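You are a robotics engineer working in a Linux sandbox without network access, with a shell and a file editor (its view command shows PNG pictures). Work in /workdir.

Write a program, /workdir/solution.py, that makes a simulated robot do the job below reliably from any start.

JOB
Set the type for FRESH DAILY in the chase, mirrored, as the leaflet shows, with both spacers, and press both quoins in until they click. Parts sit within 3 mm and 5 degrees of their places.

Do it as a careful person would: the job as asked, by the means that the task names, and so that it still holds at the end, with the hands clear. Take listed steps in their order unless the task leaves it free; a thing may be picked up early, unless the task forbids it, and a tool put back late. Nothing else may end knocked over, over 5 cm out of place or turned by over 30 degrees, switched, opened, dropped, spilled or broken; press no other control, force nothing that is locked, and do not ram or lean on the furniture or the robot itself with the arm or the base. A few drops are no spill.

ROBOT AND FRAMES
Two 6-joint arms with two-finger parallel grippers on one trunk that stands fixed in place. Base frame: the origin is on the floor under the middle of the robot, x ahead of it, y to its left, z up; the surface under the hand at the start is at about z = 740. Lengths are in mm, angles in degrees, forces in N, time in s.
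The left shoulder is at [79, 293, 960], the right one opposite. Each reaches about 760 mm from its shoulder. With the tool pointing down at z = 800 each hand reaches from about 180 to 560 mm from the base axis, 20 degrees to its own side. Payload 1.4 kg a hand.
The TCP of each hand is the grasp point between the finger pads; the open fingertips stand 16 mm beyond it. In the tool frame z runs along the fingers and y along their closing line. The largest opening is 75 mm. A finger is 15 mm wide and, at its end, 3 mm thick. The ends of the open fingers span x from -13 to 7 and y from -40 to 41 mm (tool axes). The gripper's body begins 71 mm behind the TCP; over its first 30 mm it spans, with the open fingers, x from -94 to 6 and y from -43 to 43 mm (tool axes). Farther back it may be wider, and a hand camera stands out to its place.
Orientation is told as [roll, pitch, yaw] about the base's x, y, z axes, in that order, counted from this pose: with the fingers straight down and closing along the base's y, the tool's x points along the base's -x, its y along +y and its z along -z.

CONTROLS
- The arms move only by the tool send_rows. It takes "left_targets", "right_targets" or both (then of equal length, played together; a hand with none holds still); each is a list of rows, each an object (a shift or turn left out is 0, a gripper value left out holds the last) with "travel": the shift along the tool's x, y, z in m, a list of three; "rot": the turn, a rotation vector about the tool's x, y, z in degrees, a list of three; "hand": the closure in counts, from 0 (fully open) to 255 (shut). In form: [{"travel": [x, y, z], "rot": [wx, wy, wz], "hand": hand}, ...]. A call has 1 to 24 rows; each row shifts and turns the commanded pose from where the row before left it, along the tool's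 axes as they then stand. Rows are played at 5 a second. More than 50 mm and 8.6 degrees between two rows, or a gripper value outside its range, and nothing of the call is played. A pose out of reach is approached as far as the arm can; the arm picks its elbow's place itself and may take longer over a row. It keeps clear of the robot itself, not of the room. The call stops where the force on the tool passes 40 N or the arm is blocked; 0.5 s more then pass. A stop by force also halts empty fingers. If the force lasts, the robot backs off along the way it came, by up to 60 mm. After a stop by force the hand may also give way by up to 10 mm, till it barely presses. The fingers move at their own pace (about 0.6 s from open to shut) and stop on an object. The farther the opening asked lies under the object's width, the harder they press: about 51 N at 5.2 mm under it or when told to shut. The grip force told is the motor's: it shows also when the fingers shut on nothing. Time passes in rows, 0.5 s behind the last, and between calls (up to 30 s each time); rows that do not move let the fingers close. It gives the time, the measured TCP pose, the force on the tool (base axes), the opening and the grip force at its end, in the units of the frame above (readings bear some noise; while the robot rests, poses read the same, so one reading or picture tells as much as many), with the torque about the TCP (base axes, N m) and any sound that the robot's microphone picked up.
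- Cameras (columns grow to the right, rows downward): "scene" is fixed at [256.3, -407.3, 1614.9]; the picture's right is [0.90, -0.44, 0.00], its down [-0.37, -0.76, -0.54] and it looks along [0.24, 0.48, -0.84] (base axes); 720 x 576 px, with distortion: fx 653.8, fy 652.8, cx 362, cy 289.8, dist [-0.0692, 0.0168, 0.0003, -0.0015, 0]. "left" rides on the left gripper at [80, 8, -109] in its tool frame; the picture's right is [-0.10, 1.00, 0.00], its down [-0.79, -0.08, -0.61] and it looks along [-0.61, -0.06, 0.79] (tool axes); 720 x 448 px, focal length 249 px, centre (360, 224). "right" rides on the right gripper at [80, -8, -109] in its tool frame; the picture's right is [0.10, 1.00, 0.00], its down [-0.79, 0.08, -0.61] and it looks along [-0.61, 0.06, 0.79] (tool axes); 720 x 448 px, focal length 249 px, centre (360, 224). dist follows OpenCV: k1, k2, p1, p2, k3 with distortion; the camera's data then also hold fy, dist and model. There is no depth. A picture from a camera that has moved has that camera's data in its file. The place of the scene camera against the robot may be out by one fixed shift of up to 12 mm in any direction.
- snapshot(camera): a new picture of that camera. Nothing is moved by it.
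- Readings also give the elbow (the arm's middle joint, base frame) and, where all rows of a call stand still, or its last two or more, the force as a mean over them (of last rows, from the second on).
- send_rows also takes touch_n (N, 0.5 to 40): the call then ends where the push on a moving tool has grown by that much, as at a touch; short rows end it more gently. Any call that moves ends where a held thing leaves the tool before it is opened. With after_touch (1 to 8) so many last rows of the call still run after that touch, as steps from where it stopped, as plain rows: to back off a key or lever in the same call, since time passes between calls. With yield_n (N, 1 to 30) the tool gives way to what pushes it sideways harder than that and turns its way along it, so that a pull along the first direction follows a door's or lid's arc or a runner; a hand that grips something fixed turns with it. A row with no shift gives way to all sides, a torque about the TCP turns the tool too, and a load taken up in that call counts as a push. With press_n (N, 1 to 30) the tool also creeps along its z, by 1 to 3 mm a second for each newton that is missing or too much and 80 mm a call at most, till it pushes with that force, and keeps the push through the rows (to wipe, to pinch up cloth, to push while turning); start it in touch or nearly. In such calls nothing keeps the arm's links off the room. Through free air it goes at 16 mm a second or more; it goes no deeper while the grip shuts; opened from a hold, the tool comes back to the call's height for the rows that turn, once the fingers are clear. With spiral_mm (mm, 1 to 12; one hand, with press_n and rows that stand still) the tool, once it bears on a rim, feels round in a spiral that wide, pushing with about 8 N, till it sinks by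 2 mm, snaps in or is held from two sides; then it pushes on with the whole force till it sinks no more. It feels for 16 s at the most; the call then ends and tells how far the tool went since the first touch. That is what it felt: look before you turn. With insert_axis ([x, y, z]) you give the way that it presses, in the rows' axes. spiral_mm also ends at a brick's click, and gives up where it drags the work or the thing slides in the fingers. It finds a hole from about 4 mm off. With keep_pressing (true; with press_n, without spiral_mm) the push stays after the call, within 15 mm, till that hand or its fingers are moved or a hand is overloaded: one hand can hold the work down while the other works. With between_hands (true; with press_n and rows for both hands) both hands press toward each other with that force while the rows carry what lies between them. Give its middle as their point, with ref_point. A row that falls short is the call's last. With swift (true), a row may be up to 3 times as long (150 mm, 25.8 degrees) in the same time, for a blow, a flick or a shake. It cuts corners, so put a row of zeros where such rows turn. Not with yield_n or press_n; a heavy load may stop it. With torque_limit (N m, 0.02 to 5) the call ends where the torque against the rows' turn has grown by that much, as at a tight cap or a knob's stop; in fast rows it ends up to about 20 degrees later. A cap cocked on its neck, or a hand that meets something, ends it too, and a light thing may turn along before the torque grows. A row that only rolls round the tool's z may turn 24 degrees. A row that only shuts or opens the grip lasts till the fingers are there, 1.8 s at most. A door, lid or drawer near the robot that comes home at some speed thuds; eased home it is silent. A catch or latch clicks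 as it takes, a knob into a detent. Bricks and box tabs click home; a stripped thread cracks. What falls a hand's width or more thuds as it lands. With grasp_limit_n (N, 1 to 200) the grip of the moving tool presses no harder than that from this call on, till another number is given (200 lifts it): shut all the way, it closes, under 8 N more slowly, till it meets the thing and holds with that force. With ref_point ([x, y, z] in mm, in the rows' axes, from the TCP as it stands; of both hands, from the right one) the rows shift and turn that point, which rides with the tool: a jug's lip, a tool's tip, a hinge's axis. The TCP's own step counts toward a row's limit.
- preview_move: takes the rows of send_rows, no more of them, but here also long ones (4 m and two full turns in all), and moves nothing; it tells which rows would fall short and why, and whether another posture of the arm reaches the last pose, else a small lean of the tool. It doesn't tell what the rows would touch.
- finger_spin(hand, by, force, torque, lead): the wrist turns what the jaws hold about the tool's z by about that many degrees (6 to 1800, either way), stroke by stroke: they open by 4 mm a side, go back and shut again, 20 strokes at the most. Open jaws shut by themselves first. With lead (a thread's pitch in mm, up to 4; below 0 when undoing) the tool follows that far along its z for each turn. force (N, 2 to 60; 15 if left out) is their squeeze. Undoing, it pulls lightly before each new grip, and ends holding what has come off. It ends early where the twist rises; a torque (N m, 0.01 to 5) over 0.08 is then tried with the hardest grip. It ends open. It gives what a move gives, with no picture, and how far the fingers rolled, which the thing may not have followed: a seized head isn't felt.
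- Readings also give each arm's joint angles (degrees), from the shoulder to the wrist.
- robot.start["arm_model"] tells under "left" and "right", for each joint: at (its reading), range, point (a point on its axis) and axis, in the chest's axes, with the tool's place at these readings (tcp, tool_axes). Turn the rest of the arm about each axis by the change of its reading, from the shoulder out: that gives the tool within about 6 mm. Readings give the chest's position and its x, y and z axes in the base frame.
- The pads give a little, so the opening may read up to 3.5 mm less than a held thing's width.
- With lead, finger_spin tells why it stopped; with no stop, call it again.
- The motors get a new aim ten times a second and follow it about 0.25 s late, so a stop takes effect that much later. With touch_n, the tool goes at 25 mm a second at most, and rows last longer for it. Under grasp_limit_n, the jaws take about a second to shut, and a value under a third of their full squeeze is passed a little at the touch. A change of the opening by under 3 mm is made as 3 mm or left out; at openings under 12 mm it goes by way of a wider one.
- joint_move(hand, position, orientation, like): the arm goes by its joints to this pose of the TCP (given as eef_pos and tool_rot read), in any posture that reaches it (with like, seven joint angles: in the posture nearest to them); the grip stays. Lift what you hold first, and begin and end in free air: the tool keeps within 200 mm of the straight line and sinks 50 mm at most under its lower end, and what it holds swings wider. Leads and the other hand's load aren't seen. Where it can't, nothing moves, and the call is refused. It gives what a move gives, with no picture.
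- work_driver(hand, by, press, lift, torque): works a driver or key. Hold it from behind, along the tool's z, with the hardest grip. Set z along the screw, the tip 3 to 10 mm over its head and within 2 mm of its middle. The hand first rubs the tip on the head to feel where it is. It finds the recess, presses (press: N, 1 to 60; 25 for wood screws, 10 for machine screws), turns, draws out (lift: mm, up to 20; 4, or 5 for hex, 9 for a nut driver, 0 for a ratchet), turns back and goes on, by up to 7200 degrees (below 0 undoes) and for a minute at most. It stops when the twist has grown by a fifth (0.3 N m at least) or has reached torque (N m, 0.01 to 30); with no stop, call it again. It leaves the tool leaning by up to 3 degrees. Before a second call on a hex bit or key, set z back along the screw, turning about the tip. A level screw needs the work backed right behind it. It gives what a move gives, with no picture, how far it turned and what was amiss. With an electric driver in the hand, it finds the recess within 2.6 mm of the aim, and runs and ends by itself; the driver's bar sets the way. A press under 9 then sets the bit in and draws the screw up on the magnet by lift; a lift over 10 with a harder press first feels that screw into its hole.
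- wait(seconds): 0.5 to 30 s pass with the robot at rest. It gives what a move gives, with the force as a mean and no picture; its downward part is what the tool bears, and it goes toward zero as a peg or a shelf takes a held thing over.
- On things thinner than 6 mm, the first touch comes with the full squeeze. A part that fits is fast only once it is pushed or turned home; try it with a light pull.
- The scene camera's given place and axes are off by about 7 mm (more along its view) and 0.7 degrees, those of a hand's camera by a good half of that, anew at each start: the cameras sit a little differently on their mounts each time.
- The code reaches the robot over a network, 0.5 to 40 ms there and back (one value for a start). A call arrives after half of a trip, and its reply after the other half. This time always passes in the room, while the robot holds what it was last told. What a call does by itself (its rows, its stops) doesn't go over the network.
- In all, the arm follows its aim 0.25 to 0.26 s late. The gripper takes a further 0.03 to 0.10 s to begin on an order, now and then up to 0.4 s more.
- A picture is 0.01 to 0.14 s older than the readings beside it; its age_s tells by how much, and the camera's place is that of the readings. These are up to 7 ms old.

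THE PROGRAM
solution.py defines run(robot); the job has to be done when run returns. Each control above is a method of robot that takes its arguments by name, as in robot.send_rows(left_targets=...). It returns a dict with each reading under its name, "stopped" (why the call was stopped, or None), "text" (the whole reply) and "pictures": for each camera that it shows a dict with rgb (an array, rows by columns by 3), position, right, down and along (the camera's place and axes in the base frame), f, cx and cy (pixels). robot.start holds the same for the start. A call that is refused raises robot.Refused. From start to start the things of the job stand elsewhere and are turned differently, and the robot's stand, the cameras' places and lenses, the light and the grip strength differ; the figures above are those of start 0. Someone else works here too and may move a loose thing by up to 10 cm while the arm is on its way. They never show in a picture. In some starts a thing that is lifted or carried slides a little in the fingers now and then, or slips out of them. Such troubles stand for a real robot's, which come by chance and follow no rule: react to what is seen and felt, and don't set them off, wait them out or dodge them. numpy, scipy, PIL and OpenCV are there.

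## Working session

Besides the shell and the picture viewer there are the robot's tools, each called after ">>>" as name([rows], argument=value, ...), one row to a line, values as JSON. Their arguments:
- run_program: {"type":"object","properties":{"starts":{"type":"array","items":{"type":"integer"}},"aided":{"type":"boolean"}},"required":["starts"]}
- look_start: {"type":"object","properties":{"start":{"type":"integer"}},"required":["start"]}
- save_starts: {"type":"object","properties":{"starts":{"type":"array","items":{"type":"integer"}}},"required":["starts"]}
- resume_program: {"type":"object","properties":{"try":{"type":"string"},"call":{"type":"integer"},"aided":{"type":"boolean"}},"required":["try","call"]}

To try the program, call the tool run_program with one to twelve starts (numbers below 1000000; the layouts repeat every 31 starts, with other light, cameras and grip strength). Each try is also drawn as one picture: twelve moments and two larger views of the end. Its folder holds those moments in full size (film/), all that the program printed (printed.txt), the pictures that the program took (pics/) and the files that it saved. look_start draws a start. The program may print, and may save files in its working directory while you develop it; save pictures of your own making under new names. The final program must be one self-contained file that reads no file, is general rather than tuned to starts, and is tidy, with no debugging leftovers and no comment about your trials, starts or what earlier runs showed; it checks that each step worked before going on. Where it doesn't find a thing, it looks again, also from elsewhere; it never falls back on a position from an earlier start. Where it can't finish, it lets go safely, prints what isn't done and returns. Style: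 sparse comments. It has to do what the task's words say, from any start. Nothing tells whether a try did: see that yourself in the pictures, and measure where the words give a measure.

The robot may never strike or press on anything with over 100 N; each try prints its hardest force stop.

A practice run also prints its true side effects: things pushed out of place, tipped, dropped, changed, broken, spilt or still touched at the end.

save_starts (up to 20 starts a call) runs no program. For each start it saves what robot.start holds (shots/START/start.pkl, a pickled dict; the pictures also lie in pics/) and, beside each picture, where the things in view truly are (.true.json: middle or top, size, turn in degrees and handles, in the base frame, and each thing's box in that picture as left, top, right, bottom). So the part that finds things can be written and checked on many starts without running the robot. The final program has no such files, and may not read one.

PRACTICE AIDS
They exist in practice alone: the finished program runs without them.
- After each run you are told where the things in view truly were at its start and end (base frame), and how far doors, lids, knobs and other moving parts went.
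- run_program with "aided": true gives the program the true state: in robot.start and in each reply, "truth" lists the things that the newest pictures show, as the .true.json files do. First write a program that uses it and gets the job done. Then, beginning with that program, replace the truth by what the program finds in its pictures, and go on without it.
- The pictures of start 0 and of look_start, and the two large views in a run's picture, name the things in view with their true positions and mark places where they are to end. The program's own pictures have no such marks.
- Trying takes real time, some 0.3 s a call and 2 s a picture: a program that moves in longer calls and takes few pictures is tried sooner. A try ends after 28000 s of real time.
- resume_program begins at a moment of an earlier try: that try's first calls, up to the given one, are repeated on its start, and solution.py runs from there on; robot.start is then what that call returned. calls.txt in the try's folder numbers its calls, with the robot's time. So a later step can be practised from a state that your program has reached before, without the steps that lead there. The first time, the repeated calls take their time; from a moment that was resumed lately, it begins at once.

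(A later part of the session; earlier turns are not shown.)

View /workdir/dev/a.png

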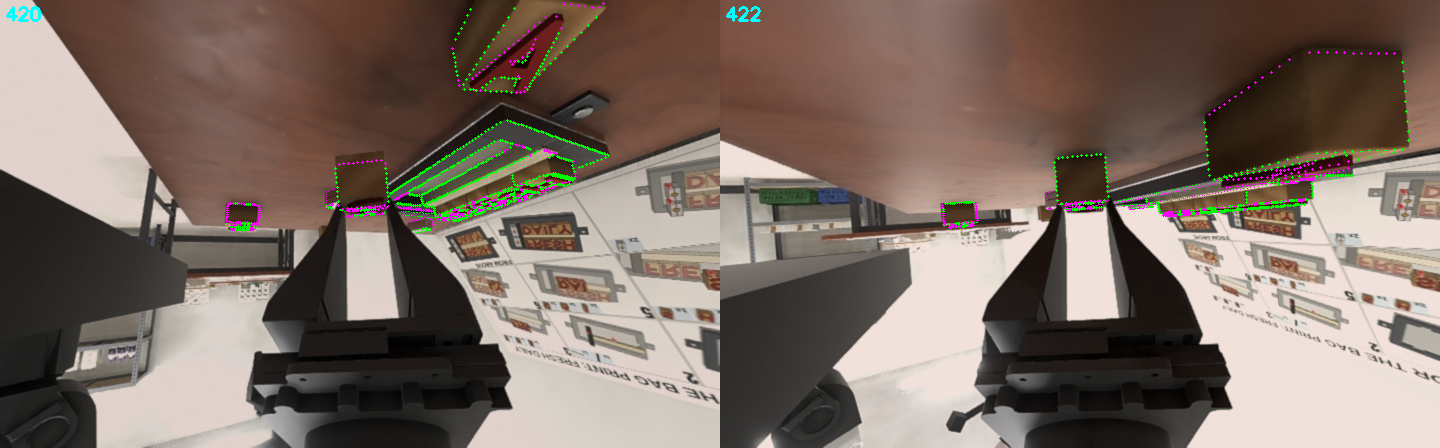

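```bash
cd /workdir && wc -l src/*.py && cat src/80_job.py
```

```text
  131 src/10_geom.py
  247 src/20_shapes.py
  226 src/30_view.py
  256 src/40_find.py
  187 src/50_arm.py
  243 src/60_scene.py
  205 src/70_plan.py
  552 src/80_job.py
 2047 total
# ---------------------------------------------------------------- the job

ROW_X, QUOIN_X = 27.65, 23.2
SHORT_SPACER_Y, LONG_SPACER_Y, QUOIN_Y = -53.4, 19.75, -69.9


class Slot:
    """A place in the chase, and the way that its part is closed up after setting."""

    def __init__(self, kind, x, y, snug):
        self.kind, self.snug = kind, np.array([*snug, 0.0])
        self.pose = shift(x, y, BED + SHAPES[kind].half[2])
        self.pokes = self.presses = 0


def layout():
    """The slots in the leaflet's order."""
    slots = [Slot("short spacer", 0, SHORT_SPACER_Y, (0, -2)), Slot("long spacer", 0, LONG_SPACER_Y, (0, 0))]
    for word, x in (("FRESH", ROW_X), ("DAILY", -ROW_X)):
        widths = np.array([TYPE_CASE[letter][0] for letter in word])
        start = SHORT_SPACER_Y + SHAPES["short spacer"].half[1]
        gap = (CHASE_IN[1] - start - widths.sum()) / (len(word) + 1)
        for letter, y in zip(word, start + np.cumsum(widths + gap) - widths / 2):
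            slots.append(Slot(letter, x, y, (0, 0) if letter == word[-1] else (0, -3)))
    return slots + [Slot("quoin", x, QUOIN_Y, (0, 0)) for x in (QUOIN_X, -QUOIN_X)]


FLOOR = TABLE + BED
CRUISE, HOVER = 62.0, 45.0
SHOULDER = np.eye(6)[1]
MOST_STEPS, MOST_MISHAPS_IN_A_ROW = 120, 8
# Rounds of looking over the table: the hand's height, then x, y (to the arm's own side) and tilt at each stop.
SURVEYS = [(940, [(290, 250, -5), (440, 250, 15), (440, 30, 15), (290, 50, -5)]),
           (890, [(280, 400, -15), (430, 380, 10), (510, 200, 20), (470, 0, 20), (380, 150, 0), (280, 0, -25), (280, 200, -25)])]


def weights(tolerances, axes=np.eye(3)):
    return np.kron(np.eye(2), axes.T) / np.array(tolerances, float)[:, None]


class Ledge:
    """The top of a wall or a part that another part has to get past on its way down."""

    def __init__(self, thing, planes):
        top = planes[planes[:, 2].argmax()]
        self.thing, self.sides = thing, planes[abs(planes[:, 2]) < 0.5]
        middle = np.linalg.lstsq(planes[:, :3], -planes[:, 3], rcond=None)[0]
        self.top = middle[2] - top @ np.r_[middle, 1]

    def beside(self, points):
        return (points @ self.sides[:, :3].T + self.sides[:, 3]).max(-1)

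    def margin(self, points, way):
        return self.beside(points + np.maximum(points[..., 2:] - self.top, 0) * way).min(-1)


def best_entry(points, way, ledges, wanted):
    """The level shift with which the points best clear the ledges going that way, and their margins then."""
    best = np.zeros(3)
    for pitch in (0.6, 0.08):
        offsets = best + pitch * PATCH[14:-14, 14:-14].reshape(-1, 3)
        margins = np.array([ledge.margin(points + offsets[:, None], way) for ledge in ledges])
        index = np.argmin((np.maximum(np.reshape(wanted, (-1, 1)) - margins, 0) ** 2).sum(0) + 0.01 * norm(offsets) ** 2)
        best = offsets[index]
    return best, margins[:, index]


class Doubt:
    """How a held part may truly sit against what the camera makes of it, narrowed down each time it meets a ledge."""

    def __init__(self, ray):
        draws = np.random.default_rng(0).normal(size=(3000, 7)) * np.linspace(0, 1.6, 3000)[:, None]
        draws[:, 0] *= 1.4
        self.steps = draws[:, 1:] * (0.3, 0.3, 0.3, 0.5, 0.5, 0.3) + np.outer(draws[:, 0], np.r_[1.5 * ray, 0, 0, 0])
        self.costs = norm(draws) ** 2

    def pose(self, part):
        return moved(part.pose, self.steps[self.costs.argmin()])

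    def level(self, part):
        return heel(part.kind, self.pose(part))

    def blocked(self, part, ledges):
        points = sole(part)
        points = points + self.steps[:, None, :3] + np.cross(np.radians(self.steps[:, None, 3:]), points - part.place)
        beside = np.array([ledge.beside(points) for ledge in ledges])
        above = np.array([points[..., 2] - ledge.top for ledge in ledges])
        apart = np.hypot(np.maximum(beside + 0.15, 0) / 0.15, above / 0.4).min((0, 2))
        sunk = np.maximum(-np.maximum(beside, above), 0).max((0, 2)) / 0.4
        self.costs = self.costs + np.minimum(apart ** 2 + sunk ** 2, 16)


class Compositor:
    def __init__(self, robot):
        self.arms = [Arm(robot, name) for name in SIDE]
        self.scene = Scene()
        self.slots = layout()
        self.at_work = set(self.arms)
        self.surveys, self.locked = 0, []

    @property
    def clicks(self):
        return sum(arm.clicks for arm in self.arms)

    def raised(self, arm, pose):
        points = hand_points(round(arm.opening), 0)
        if arm.held:
            points = np.vstack([points, carry(arm.grip, CORNERS * arm.held.shape.half)])
        pose = shift(z=max(0, TABLE + CRUISE - carry(pose, points)[:, 2].min())) @ pose
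        return shift(x=min(0, clearance(carry(pose, points), self.scene.walls) - 20) + max(0, 20 - plate_gap(pose))) @ pose

    def travel(self, arm, pose):
        """Go up, across over the top of the parts, and down."""
        path = arm.line(arm.pose, self.raised(arm, arm.pose), 18)
        arm.residue = np.eye(4)
        start, end = arm.pose_at(path[-1]), self.raised(arm, pose)
        a, b = path[-1], arm.joints(end)[0]
        count = 2 + int(max(norm(between(start, end)[:3]) / 38, norm(b - a) / 9))
        for t in np.linspace(0, 1, count + 1)[1:]:
            passing = arm.pose_at(a + t * (b - a))
            passing[2, 3] = start[2, 3] + t * (end[2, 3] - start[2, 3])
            path.append(arm.joints(self.raised(arm, passing))[0])
        arm.follow(path + arm.line(end, pose, 12))

    def park(self, arm):
        self.travel(arm, shift(300, 420 * arm.side, 970) @ turn("z", 25 * arm.side) @ DOWN)
        self.at_work.discard(arm)

    def engage(self, arm):
        for other in self.at_work - {arm}:
            self.park(other)
        self.at_work.add(arm)
        arm.anchor()

    def survey(self):
        height, stops = SURVEYS[self.surveys % len(SURVEYS)]
        views = []
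        self.surveys += 1
        for arm in self.arms[::-1]:
            self.engage(arm)
            for x, y, tilt in stops:
                self.travel(arm, self.raised(arm, shift(x, y * arm.side + 30, height) @ turn("y", -tilt) @ DOWN))
                views.append(self.scene.look(arm, 44))
        if self.scene.chase:
            self.scene.note_leaflet()
        return views

    def look_at(self, spot, views=()):
        arm, pose = outlook(self.scene, sorted(self.arms, key=lambda arm: arm not in self.at_work), spot, views)
        self.engage(arm)
        self.travel(arm, pose)
        return self.scene.look(arm)

    def seek(self, kind, last_seen=None):
        """Look for a part round where it was last seen, or else all over the table."""
        scene, before, views = self.scene, list(self.scene.loose), []
        while len(views) < 3:
            views += self.survey() if last_seen is None else [self.look_at(last_seen.place, views)]
            if any(t.kind == kind and t.sure and t not in before for t in scene.loose):
                return
        known = scene.forme + [t for t in scene.loose if t.sure or t in before]
        empty = [slot for slot in self.slots if slot.kind == kind and not self.part_in(slot)]
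        seeds = [self.home(slot) for slot in empty] + ([last_seen.pose] if last_seen else [])
        part = find_fallen(kind, views, known, scene.relief(known), seeds)
        if part:
            scene.loose = [t for t in scene.loose if t in known or norm(t.place - part.place) > 30]
            part.slot = next((s for s in empty if np.less(mismatch(part, self.home(s)), (4, 5)).all()), None)
            if part.slot:
                part.pose = settled(part, FLOOR)
            (scene.placed if part.slot else scene.loose).append(part)

    def watch(self, arm):
        view = self.scene.track(arm)
        if arm.held:
            self.check_grip(arm, view)
        return view

    def check_grip(self, arm, view):
        """Measure how the part sits between the fingers."""
        part, fits = arm.held, []
        if arm.opening < 6:
            raise Mishap(f"{part.kind} slipped out of the fingers")
        for play, reaches in ((0.6, (3, 2, 1.5)), (6, (14, 9, 6, 4, 2.5, 1.5))):
            part.pose = arm.pose @ arm.grip
            part.info = stiffness([play, 0.2, play, 0.3, 2 * play, 0.3], arm.pose[:3, :3], (arm.pose @ TIP)[:3, 3] - part.place)
            adjust([view], [part], self.scene.things, reaches)
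            fits.append((part.support - 0.1 * len(fits), part.pose))
            if part.support > 0.6:
                break
        support, pose = max(fits, key=lambda fit: fit[0])
        if support > 0.3:
            arm.grip = inv(arm.pose) @ pose
        part.pose = arm.pose @ arm.grip

    def steer(self, arm, target, scale, tries):
        """Bring the held part, or else the fingertips, to the target by sight; tells the miss in tolerances."""
        for left in range(tries, -1, -1):
            pivot = arm.held.pose if arm.held else arm.pose @ TIP
            error = between(pivot, target)
            miss = abs(scale @ error).max()
            if miss < 1 + 0.08 * (tries - left) or not left:
                return miss
            if norm(error[:3]) > 8 or norm(error[3:]) > 5:
                arm.go(target @ inv(pivot) @ arm.pose, 6)
            else:
                arm.trim(pivot, target, scale)
            self.watch(arm)

    def take(self, part, transfer):
        """Grip the part; tells whether it still lay as planned."""
        arm, planned = transfer.arm, part.pose
        self.engage(arm)
        self.travel(arm, shift(z=HOVER) @ part.pose @ transfer.grasp)
        self.scene.look(arm)
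        if part not in self.scene.loose or max(mismatch(part, planned)) > 6:
            return False
        arm.set_opening(transfer.width + transfer.spare)
        target = part.pose @ transfer.grasp @ TIP
        axes = turn("z", heading(target[:3, 1]) - 90)[:3, :3]
        self.steer(arm, shift(z=18) @ target, weights([3, transfer.spare / 6.4, 4, 1.5, 2, 2], axes), 4)
        if part.seen > 20 and part.support < 0.2:
            raise Mishap(f"{part.kind} is no longer where it was")
        if self.steer(arm, target, weights([1.3, 1.6, 1.1, 1.5, 2.2, 2.5], axes), 8) > 2.5:
            raise Mishap(f"the fingers did not get round {part.kind}")
        grip = inv(arm.pose) @ part.pose
        arm.set_opening(0)
        if not -6 < arm.opening - transfer.width < 1.5 + 3 * (not transfer.final):
            arm.set_opening(max(arm.opening + 8, transfer.width + transfer.spare))
            raise Mishap(f"{part.kind} was not gripped by its faces")
        squared = Rotation.align_vectors([(0, 1, 0)], [(grip @ transfer.grasp)[:3, 1]])[0].as_matrix()
        arm.held, arm.grip = part, frame(squared @ grip[:3, :3], grip[:3, 3])
        arm.grip[1, 3] = inv(transfer.grasp)[1, 3]
        self.scene.loose.remove(part)
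        return True

    def release(self, arm, spare):
        arm.set_opening(arm.opening + 1.2 + spare)
        arm.held = None

    def bring(self, transfer, height):
        arm = transfer.arm
        self.travel(arm, shift(z=height) @ transfer.put @ inv(arm.grip))
        self.check_grip(arm, self.scene.look(arm))

    def put_down(self, transfer):
        arm, part = transfer.arm, transfer.arm.held
        if rest_of(part.pose) is not rest_of(transfer.put):
            part.boss, part.clarity = min(part.boss, 0.3), 0.0
        self.bring(transfer, HOVER)
        self.steer(arm, shift(z=7) @ transfer.put, weights([4, 4, 4, 3, 3, 5]), 3)
        self.steer(arm, transfer.put, weights([5, 5, 1.5, 3, 3, 6]), 4)
        self.release(arm, PICK_SPARE)
        part.pose = settled(part, TABLE)
        self.scene.loose.append(part)
        self.withdraw(arm)

    def ledges(self, points):
        ledges = [Ledge(thing, planes) for thing in self.scene.forme for planes in thing.solids()]
        return [ledge for ledge in ledges if ledge.margin(points, -UP) < 6]

    def lower_in(self, arm, target):
        """Get the held part's bottom below the rim, the last stretch by the shoulder alone, whose arc is sure."""
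        part = arm.held

        def at(level):
            return shift(z=level - heel(part.kind, target)) @ target

        def entry(level, way, ledges, wanted):
            offset, margins = best_entry(sole(Thing(part.kind, at(level))), way, ledges, wanted)
            return shift(*offset) @ at(level), margins

        ledges = self.ledges(sole(Thing(part.kind, target)))
        tall = np.array([ledge.top > FLOOR + 18 for ledge in ledges])
        if tall.any():
            self.steer(arm, entry(FLOOR + 34, -UP, ledges, np.where(tall, 4.5, -2))[0], weights([3, 2, 3.5, 1.3, 1.3, 1.3]), 5)
        self.steer(arm, entry(FLOOR + 18, -UP, ledges, np.where(tall, 3, -1))[0], weights([3, 2.5, 3.5, 1.2, 1.2, 1.2]), 5)
        doubt = Doubt(unit(part.place - (arm.pose @ arm.mount)[:3, 3]))
        leeway, angle = 0.3, np.degrees(0.45 / part.shape.half.max())
        for _ in range(40):
            pose = doubt.pose(part)
            points = sole(Thing(part.kind, pose))
            slope = arm.slopes(pose)[:3, 1]
            way, level = slope / -slope[2], points[:, 2].max()
            aim, best = entry(min(level - 0.5, FLOOR + 18), way, ledges, np.where(tall, 1.0, 1.4))
            clear = [ledge.top > level + 1.5 or ledge.margin(points, way) > min(most, 1) - leeway for ledge, most in zip(ledges, best)]
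            error = between(pose, aim)
            if all(clear) and norm(error[:2]) < 3 + leeway and norm(error[3:]) < 3.5:
                leeway = 0.3
                sank = self.plunge(arm, max(level - (TABLE + RIM - 4), 5) / -slope[2])
                if sank and doubt.level(part) < TABLE + RIM - 2:
                    seat = shift(*part.place - doubt.pose(part)[:3, 3]) @ at(min(heel(part.kind, target) + 2, FLOOR + 6))
                    self.steer(arm, seat, weights([1.1, 1.1, 1.8, 3, 3, 1.6 * angle]), 6)
                    if heel(part.kind, part.pose) < heel(part.kind, seat) + 4:
                        return seat
                    sank = False
                if not sank:
                    doubt.blocked(part, ledges)
                    self.lift_off(arm)
            elif abs(arm.urge).max() > 0.9:
                self.lift_off(arm)
            elif norm(error[3:]) > 3:
                self.steer(arm, shift(z=3) @ aim, weights([3, 2.5, 3.5, 1.2, 1.2, 1.2]), 2)
            else:
                leeway += 0.07
                scale = weights([0.45, 0.45, 3, 2.5 * angle, 2.5 * angle, angle])
                scale[:2, 2] = way[:2] / 0.45
                arm.trim(pose, aim, scale)
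                self.watch(arm)
        raise Mishap(f"{part.kind} would not go in")

    def plunge(self, arm, angle):
        """Lower the held part by the shoulder; tells whether all of it went down."""
        part = arm.held
        level = heel(part.kind, part.pose)
        for change, least in ((max(angle, 0.7), 1), (0.8, 1.8)):
            arm.jog(change * SHOULDER)
            self.watch(arm)
            if heel(part.kind, part.pose) < level - least:
                return True
        return False

    def lift_off(self, arm):
        start = arm.q[1]
        for _ in range(5):
            if arm.q[1] > start - 0.35:
                arm.jog(-0.3 * SHOULDER)
        arm.urge = np.zeros(6)
        self.watch(arm)

    def set_in(self, transfer, slot):
        arm, part = transfer.arm, transfer.arm.held
        self.bring(transfer, HOVER)
        seat = self.lower_in(arm, transfer.put)
        if slot.snug.any():
            snug = seat[:3, 3] - part.place + self.scene.chase.pose[:3, :3] @ slot.snug
            arm.trim(part.pose, shift(*snug[:2]) @ part.pose, weights([1, 1, 2, 9, 9, 40 / part.shape.half.max()]))
            self.watch(arm)
        if part.kind == "quoin":
            clicks = sum(t.kind == "quoin" for t in self.scene.placed) + 1
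            self.land(arm, transfer.put, clicks)
            self.press_home(arm, part, clicks)
        self.release(arm, put_spare(part))
        part.pose, part.slot, slot.presses = settled(part, FLOOR), slot, 0
        self.scene.placed.append(part)
        self.withdraw(arm)

    def land(self, arm, goal, clicks):
        """Stand a quoin close to its place, where alone it catches. The bed tells how far it is from the camera."""
        quoin = arm.held
        for leeway in (1.2, 1.4, 1.6, 1.9, 2.2):
            aloft = quoin.place
            arm.push(-7 * UP)
            ray = self.watch(arm).place - quoin.place
            error = goal[:3, 3] + 0.8 * UP - quoin.place
            error -= ray * np.clip(error[2] / ray[2], -0.02, 0.05)
            if self.clicks >= clicks or norm(error[:2]) < leeway:
                return
            aim = frame(goal[:3, :3], np.r_[aloft[:2] + error[:2], quoin.place[2] + 3])
            self.lift_off(arm)
            self.steer(arm, aim, weights([0.9, 1.5, 2, 3, 3, 2]), 5)
        raise Mishap("the quoin did not get to its place")

    def press_home(self, arm, quoin, clicks):
        """Press harder and harder until so many clicks have been heard."""
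        for force in (16, 23, 29, 34):
            if self.clicks < clicks:
                arm.push(-force * UP)
        if self.clicks >= clicks:
            self.locked.append(quoin)

    def poke(self, spots, end):
        """Bring the shut fingertips of the better placed hand to one of these spots in the chase."""
        arm, tip = pointing(self.scene, self.arms, np.array(spots), end)
        self.engage(arm)
        self.travel(arm, shift(z=HOVER) @ tip @ inv(TIP))
        arm.set_opening(0)
        self.scene.look(arm)
        self.steer(arm, shift(z=16) @ tip, weights([2, 2, 4, 3, 3, 3]), 4)
        self.steer(arm, tip, weights([1.8, 1.8, 1.8, 4, 4, 4]), 6)
        return arm

    def withdraw(self, arm):
        closing = arm.pose[:3, 1]
        arm.go(shift(*HOVER * unit(UP - closing[2] * closing)) @ arm.pose, 8)
        arm.set_opening(75)
        view = self.scene.look(arm)
        if norm(arm.pose[:2, 3] - self.scene.chase.place[:2]) < 110:
            self.scene.measure_forme(view)

    def home(self, slot):
        return self.scene.chase.pose @ slot.pose

    def part_in(self, slot):
        return next((part for part in self.scene.placed if part.slot is slot), None)

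    def tightest(self, slot):
        """The least room that the parts round an empty slot leave, and the ledge that leaves it."""
        points = sole(Thing(slot.kind, self.home(slot)))
        ledges = self.ledges(points)
        margins = best_entry(points, -UP, ledges, 1.4)[1] + [99 * (ledge.thing is self.scene.chase) for ledge in ledges]
        return margins.min(), ledges[margins.argmin()]

    def make_room(self, slot, room, ledge):
        """Push back the neighbour that narrows the slot."""
        middle = self.home(slot)[:, 3]
        face = ledge.sides[np.argmax(ledge.sides @ middle)]
        touch = np.r_[middle[:2] - (face @ middle) * face[:2], FLOOR + 5]
        slot.pokes += 1
        arm = self.poke([touch + gap * face[:3] for gap in (9, 6)], touch + 4 * face[:3])
        arm.push(-2.5 * face[:3], (2 * room - face @ (arm.pose @ TIP)[:, 3] + 1) * face[:3])
        self.watch(arm)
        arm.go(shift(*3 * face[:3]) @ arm.pose)
        self.withdraw(arm)

    def press_again(self, quoins):
        """Press a quoin that may be loose with the fingertips; one that is off its place or will not click is set afresh."""
        if self.clicks < len(self.locked):
            self.locked = []
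        offs = {quoin: max(mismatch(quoin, self.home(quoin.slot))) for quoin in quoins if quoin not in self.locked}
        quoin = max(offs, key=lambda quoin: offs[quoin] - 2 * quoin.slot.presses)
        if offs[quoin] > 2.5 or quoin.slot.presses:
            self.unseat(quoin)
        else:
            quoin.slot.presses += 1
            arm = self.poke([quoin.place + 15 * UP], quoin.place + 14 * UP)
            self.press_home(arm, quoin, self.clicks + 1)
            self.withdraw(arm)

    def unseat(self, part):
        if part in self.scene.placed:
            self.scene.placed.remove(part)
            self.scene.loose.append(part)
        if part in self.locked:
            self.locked.remove(part)

    def advance(self, part, slot, aside):
        """Make the next transfer on the part's way to the slot, or lay it aside."""
        planner = Planner(self.scene, self.arms, part, self.home(slot))
        route = planner.aside() if aside else planner.route() or planner.aside()
        if not route:
            raise Mishap(f"there is no way to move {part.kind}")
        try:
            if planner.holder or self.take(part, route[0]):
                if route[0].final:
                    self.set_in(route[0], slot)
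                else:
                    self.put_down(route[0])
        except Mishap:
            part.failures.append(route[0])
            raise

    def step(self):
        """Do what is needed next; tells whether the job is done."""
        scene = self.scene
        held = next((arm.held for arm in self.arms if arm.held), None)
        slot = next((s for s in self.slots if not self.part_in(s)), None)
        quoins = [t for t in scene.placed if t.kind == "quoin"]
        if not scene.chase:
            self.survey()
        elif held:
            cramped = self.tightest(slot)[0] < 0 and slot.pokes < 2 + len(held.failures)
            self.advance(held, slot, held.kind != slot.kind or cramped or len(held.failures) % 2 == 0)
        elif scene.lost:
            lost = scene.lost.pop()
            if sum(t.kind == lost.kind for t in scene.things) < sum(s.kind == lost.kind for s in self.slots):
                self.seek(lost.kind, lost)
        elif self.clicks < len(quoins):
            self.press_again(quoins)
        elif not slot:
            scene.measure_forme(self.look_at(scene.chase.place))
            return all(map(self.part_in, self.slots))
        else:
            self.fill(slot)
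        return False

    def fill(self, slot):
        stray = next(filter(self.scene.on_chase, self.scene.loose), None)
        part = max((t for t in self.scene.loose if t.kind == slot.kind), key=lambda t: t.score + t.pose[2, 2], default=None)
        room, ledge = self.tightest(slot)
        if stray:
            self.advance(stray, slot, stray.kind != slot.kind or room < 0)
        elif not part:
            self.seek(slot.kind)
        elif room < 0.45 and slot.pokes < 2 + len(part.failures) + 2 * (room < 0):
            self.make_room(slot, room, ledge)
        elif room < -1:
            self.unseat(ledge.thing)
            slot.pokes = 0
        else:
            self.advance(part, slot, False)

    def recover(self):
        for arm in self.at_work:
            if arm.held:
                arm.set_opening(0)
            if arm.held and arm.opening < 6:
                arm.held.pose = arm.pose @ arm.grip
                self.scene.lost.append(arm.held)
                arm.held = None
            arm.go(self.raised(arm, arm.pose), 12)
            if not arm.held:
                arm.set_opening(75)
            view = self.scene.look(arm)
            if self.scene.chase and norm(arm.pose[:2, 3] - self.scene.chase.place[:2]) < 110:
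                self.scene.measure_forme(view)

    def work(self):
        mishaps = 0
        for _ in range(MOST_STEPS):
            try:
                if mishaps:
                    self.recover()
                if mishaps > MOST_MISHAPS_IN_A_ROW or self.step():
                    break
                mishaps = 0
            except Mishap as mishap:
                print(f"Trying again: {mishap}")
                mishaps += 1
        self.finish()

    def let_go(self, arm):
        """Lay down what the hand still holds, if need be from wherever the attempt at it ends."""
        part = arm.held
        try:
            self.advance(part, self.slots[0], True)
        except Mishap:
            if arm.held:
                part.pose = arm.pose @ arm.grip
                below = sample(self.scene.relief(self.scene.things), sole(part)[:, :2] - CELLS[0, 0, :2]).max()
                arm.go(shift(z=min(0, below + 2 - part.bottom)) @ arm.pose, 6)
                self.release(arm, PICK_SPARE)

    def finish(self):
        for arm in list(self.at_work):
            try:
                if arm.held:
                    self.let_go(arm)
                self.park(arm)
            except Mishap as mishap:
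                print(f"The {arm.name} hand is not clear: {mishap}")
        for slot in self.slots:
            part = self.part_in(slot)
            if not part:
                print(f"Not done: {slot.kind} is not set")
            elif np.greater(mismatch(part, self.home(slot)), (3, 5)).any():
                print(f"Not done: {slot.kind} is off its place")
        if self.clicks < 2:
            print("Not done: the quoins have not both clicked")


def run(robot):
    Compositor(robot).work()
```

```bash
cd /workdir && cat src/70_plan.py
```

```text
# ---------------------------------------------------------------- planning grasps and regrasps

TILTS = (-40, -30, -20, -10, 0, 10, 20, 27, 34, 41, 48, 54)
SHALLOW, DEEP = 7.0, 12.0
PICK_SPARE = 14
DROPS = (0, 2, 4, 6, 8)
TRANSFER_COST = 8.0

Transfer = collections.namedtuple("Transfer", "arm grasp width spare put final")


def put_spare(part):
    """How far the fingers open in the chase. A finger between the quoins would spring the first one."""
    return 10 if part.kind == "quoin" else 4


def grasps_of(shape, rest, nips=(0,)):
    """Hand poses in a part's frame with their width and cost, for the part lying in this way."""
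    half = abs(rest[:3, :3]) @ shape.half
    for yaw in (0, 90, 180, 270):
        along, across = half[:2] if yaw % 180 == 0 else half[1::-1]
        deep = min(DEEP, 2 * half[2] - 5)
        holds = [(deep, x) for x in ((0, -15, 15, -30, 30) if along > 25 else (0, -0.35 * along, 0.35 * along))]
        holds += [(SHALLOW, nip * along) for nip in nips if nip or deep == DEEP]
        for tilt, (depth, x) in itertools.product(TILTS, holds if across < 22 else ()):
            centring = np.clip(depth * np.tan(np.radians(tilt - 21)) / 2, -0.3 * along, 0.3 * along)
            tip = shift(x + centring, 0, half[2] - depth + 5.4 * abs(np.sin(np.radians(tilt))))
            cost = ((tilt - 3) / 28) ** 2 + 2.5 * abs(x) / along + (depth < deep)
            yield inv(rest) @ turn("z", yaw) @ tip @ turn("y", -tilt) @ DOWN @ inv(TIP), round(2 * across), cost


def skewed(grasp, width, cost):
    """Grasps that are not square to the faces, which will do for a move across the table."""
    for axis, angle in itertools.product("xz", (-18, -9, 9, 18)):
        yield grasp @ TIP @ turn(axis, angle) @ inv(TIP), width + abs(angle) // 4, cost + abs(angle) / 3


def leanings(pose, shape, axes, angles):
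    """The pose, and the same leant over by these angles with its lowest point as high, each with a cost."""
    yield pose, 0.0
    rest = rest_of(pose)
    for axis, angle, sign in itertools.product(axes, angles, (1, -1)):
        leant = pose @ inv(rest) @ turn(axis, sign * angle) @ rest
        yield shift(z=(abs(leant[2, :3]) - abs(pose[2, :3])) @ shape.half) @ leant, (angle / 9) ** 2


class Stations:
    """Poses at which a part may be taken or let go, with the cost of each arm and grasp there."""

    def __init__(self, planner, entries):
        self.planner = planner
        self.nodes, self.poses, price, self.spare = map(np.array, zip(*entries))
        self.checked = np.zeros(len(price), bool)
        self.costs = np.full((len(planner.arms), len(price), len(planner.grasps)), np.inf, np.float32)
        height = np.einsum("pk,gkj->pgj", self.poses[:, 2], planner.grasps)
        lowest = (height[..., :3] @ HAND_TIPS.T).min(-1) + height[..., 3] - TABLE
        pose, grasp = np.nonzero(lowest > 9)
        tools = self.poses[pose] @ planner.grasps[grasp]
        tilt = np.degrees(np.arctan2(-tools[:, 2, 0], -tools[:, 2, 2]))
        poor_view = (0.45 if planner.part.kind in TYPE_CASE else 0.9) * np.maximum(abs(tilt + 5) - 17, 0)
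        square = abs(planner.grasps[grasp, :3, 1]).max(1) > 0.995
        setting = np.where(self.spare[pose] == put_spare(planner.part), np.where(square, poor_view, np.inf), 0)
        for costs, arm in zip(self.costs, planner.arms):
            costs[pose, grasp] = price[pose] + arm.strain(tools) + setting + 3 * ramp(lowest[pose, grasp], 20, 9)

    def check(self, index):
        """Add the cost of coming near other things at one pose."""
        planner, spare = self.planner, self.spare[index]
        self.checked[index] = True
        least, ample = (0.3, 2.5) if spare < PICK_SPARE else (1.5, 7)
        for width in np.unique(planner.widths):
            rows = np.flatnonzero((planner.widths == width) & np.isfinite(self.costs[:, index]).any(0))
            local = hand_points(width, spare)
            points = carry(self.poses[index] @ planner.grasps[rows], local)
            tips = local[:, 2] > -10
            gap = np.min([clearance(points[:, tips], planner.obstacles), clearance(points[:, ~tips], planner.obstacles) - 4,
                          clearance(points, planner.scene.walls) - 4], 0)
            fits = (gap > least) & (points[..., 2].min(1) > TABLE + 2.5)
            self.costs[:, index, rows] += np.where(fits, 3 * ramp(gap, ample, least) ** 2, np.inf)


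class Planner:
    """Finds the cheapest chain of grasps that takes a part to its goal, if need be by way of the table."""

    START, GOAL = 0, 1

    def __init__(self, scene, arms, part, goal):
        self.scene, self.arms, self.part, self.goal = scene, arms, part, goal
        self.obstacles = [t for t in scene.things if t is not part]
        self.holder = next((arm for arm in arms if arm.held is part), None)
        now = rest_of(part.pose)
        self.rests = [now]
        if all((now @ S)[2, 2] < 0.5 for S in part.shape.symmetries):
            self.rests += [RESTS[0]] + ([RESTS[1], RESTS[4]] if now[2, 2] < -0.5 else [])

    def choose_among(self, grasps):
        if self.holder:
            grasps = grasps + [(inv(self.holder.grip), round(self.holder.opening + 1.2), 0.0)]
        self.grasps, self.widths, prices = map(np.array, zip(*grasps))
        self.prices = np.tile(prices, (len(self.arms), 1))
        for failed in self.part.failures:
            alike = np.einsum("gij,ij->g", self.grasps[:, :3, :3], failed.grasp[:3, :3])
            self.prices[self.arms.index(failed.arm)] += 4 * ramp(alike, 2.7, 3)

    def on_table(self, rests, leans):
        """Picks and puts at free places, each pose with a node of its own."""
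        place, shape = self.part.place, self.part.shape
        anchors = [place, *np.array([(400, 0), (300, 0), (450, 130), (450, -130), (380, 280), (380, -280)])]
        poses = [shift(*spot + abs(rest[2, :3]) @ shape.half * UP) @ turn("z", yaw) @ rest
                 for spot in self.scene.free_spots(self.part, anchors) for yaw in range(0, 360, 30) for rest in rests]
        picks = [(node, pose, 0, PICK_SPARE) for node, pose in enumerate(poses, 2)]
        puts = [(node, leant, price + norm(pose[:3, 3] - place) / 500, PICK_SPARE) for node, pose in enumerate(poses, 2)
                for leant, price in leanings(pose, shape, "xy", leans)]
        return picks, puts

    def search(self, picks, puts):
        picks, puts = Stations(self, picks), Stations(self, puts)
        for _ in range(400):
            to_go = np.full(max(picks.nodes.max(), self.GOAL) + 1, np.inf, np.float32)
            to_go[self.GOAL] = 0
            for _ in range(5):
                onward = puts.costs + to_go[puts.nodes, None]
                whole = picks.costs + (onward.min(1) + self.prices + TRANSFER_COST)[:, None]
                np.minimum.at(to_go, picks.nodes, whole.min((0, 2)))
            if self.holder:
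                whole[:, picks.nodes == self.START] = np.inf
                arm = self.arms.index(self.holder)
                whole[arm, 0, -1] = to_go[self.START] = onward[arm, :, -1].min() + TRANSFER_COST
                picks.checked[0] = True
            if np.isinf(to_go[self.START]):
                break
            node, route, settled = self.START, [], True
            while node != self.GOAL:
                rows = np.flatnonzero(picks.nodes == node)
                arm, row, grasp = np.unravel_index(whole[:, rows].argmin(), whole[:, rows].shape)
                pick, put = rows[row], onward[arm, :, grasp].argmin()
                node = puts.nodes[put]
                route.append(Transfer(self.arms[arm], self.grasps[grasp], self.widths[grasp],
                                      picks.spare[pick], puts.poses[put], node == self.GOAL))
                for stations, index in ((picks, pick), (puts, put)):
                    if not stations.checked[index]:
                        stations.check(index)
                        settled = False
            if settled:
                return route, to_go[self.START]
        return [], np.inf

    def route(self):
        part = self.part
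        self.choose_among([grasp for rest in self.rests for grasp in grasps_of(part.shape, rest)])
        picks = [(self.START, part.pose, 0, PICK_SPARE)]
        puts = [(self.GOAL, shift(z=drop) @ goal @ S, 4 * price + 0.3 * drop, put_spare(part))
                for goal, price in leanings(self.goal, part.shape, "y", (4, 8, 12) if part.kind == "long spacer" else ())
                for S in part.shape.symmetries for drop in DROPS[:1 if part.kind == "quoin" else None]]
        route, cost = self.search(picks, puts)
        if cost > 2 * TRANSFER_COST + 3:
            lean = 40 if "spacer" in part.kind else 12  # a spacer can only be righted by letting it tip over
            more_picks, more_puts = self.on_table(self.rests, [lean] * (len(self.rests) > 1))
            route = self.search(picks + more_picks, puts + more_puts)[0] or route
        return route

    def aside(self):
        """A way to any free place on the table, if need be with a poor grasp or a tumble."""
        grasps = [skew for grasp in grasps_of(self.part.shape, self.rests[0]) for skew in skewed(*grasp)]
        grasps += [grasp for rest in RESTS if rest[2, :3] @ self.part.pose[2, :3] > 0.25
                   for grasp in grasps_of(self.part.shape, rest, (0, -0.7, 0.7))]
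        self.choose_among([] if self.holder else grasps)
        picks = [(self.START, self.part.pose, PICK_SPARE - spare, spare) for spare in (PICK_SPARE, 7)]
        puts = (self.on_table(RESTS, (12, 24, 36)) if self.holder else self.on_table(self.rests[:1], () if self.part.flat else (20,)))[1]
        puts = [(self.GOAL, pose, price + 8 * (rest_of(pose) is not self.rests[0]) + 9 * (norm(pose[:3, 3] - self.part.place) < 30), spare)
                for _, pose, price, spare in puts]
        return [transfer._replace(final=False) for transfer in self.search(picks, puts)[0]] if puts else []


def outlook(scene, arms, spot, views):
    """The arm and the pose of its hand for a good sight of the spot, from elsewhere than the views."""
    yaws, tilts, backs = np.array(list(itertools.product(range(0, 360, 15), (-15, 0, 15), (0, 40, 80, 130, 190)))).T
    poses = shift(*spot[:2], TABLE + 115) @ turn("z", yaws) @ shift(-backs) @ turn("y", -tilts) @ DOWN
    price = backs / 40 + tilts / 30 + 99 * (clearance(carry(poses, hand_points(75, 0)), scene.walls) < 20)
    for view in views:
        price += 8 * ramp(norm((poses @ arms[0].mount)[:, :3, 3] - view.place), 150, 0)
    costs = np.array([price + arm.strain(poses) + 3 * rank for rank, arm in enumerate(arms)])
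    arm, best = np.unravel_index(costs.argmin(), costs.shape)
    if costs[arm, best] > 99:
        raise Mishap("no camera can get there")
    return arms[arm], poses[best]


def pointing(scene, arms, spots, end):
    """The arm and the pose of its shut fingertips that best reach one of the spots and go on from it to the end."""
    choices = itertools.product(range(len(spots)), range(0, 360, 15), TILTS, (0, -12, 12, -24, 24))
    rank, yaws, tilts, leans = np.array(list(choices)).T
    tips = (shift(*spots[rank].T) @ turn("z", yaws + heading(scene.chase.pose[:3, 0]))
            @ turn("x", leans) @ turn("y", -tilts) @ DOWN)
    price = rank + (yaws % 90 > 0) + ((tilts + 5) / 20) ** 2 + abs(leans) / 8
    beyond = shift(*18 * unit(end - spots[0])) @ tips
    costs = np.array([price + np.maximum(arm.strain(tips @ inv(TIP)), arm.strain(beyond @ inv(TIP))) for arm in arms])
    able = costs.min(0) < 30
    points = carry(tips[able] @ inv(TIP), hand_points(0, 0))
    gap = np.min([clearance(points + way, scene.things + scene.walls) for way in (0, end - tips[able, None, :3, 3])], 0)
    costs[:, able] += 6 * ramp(gap, 5, 0) ** 2 + 2 * np.maximum(-gap, 0) + 99 * (gap < -1.5)
    arm, best = np.unravel_index(costs.argmin(), costs.shape)
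    if costs[arm, best] >= 30:
        raise Mishap("the fingers cannot get there")
    return arms[arm], tips[best]
```

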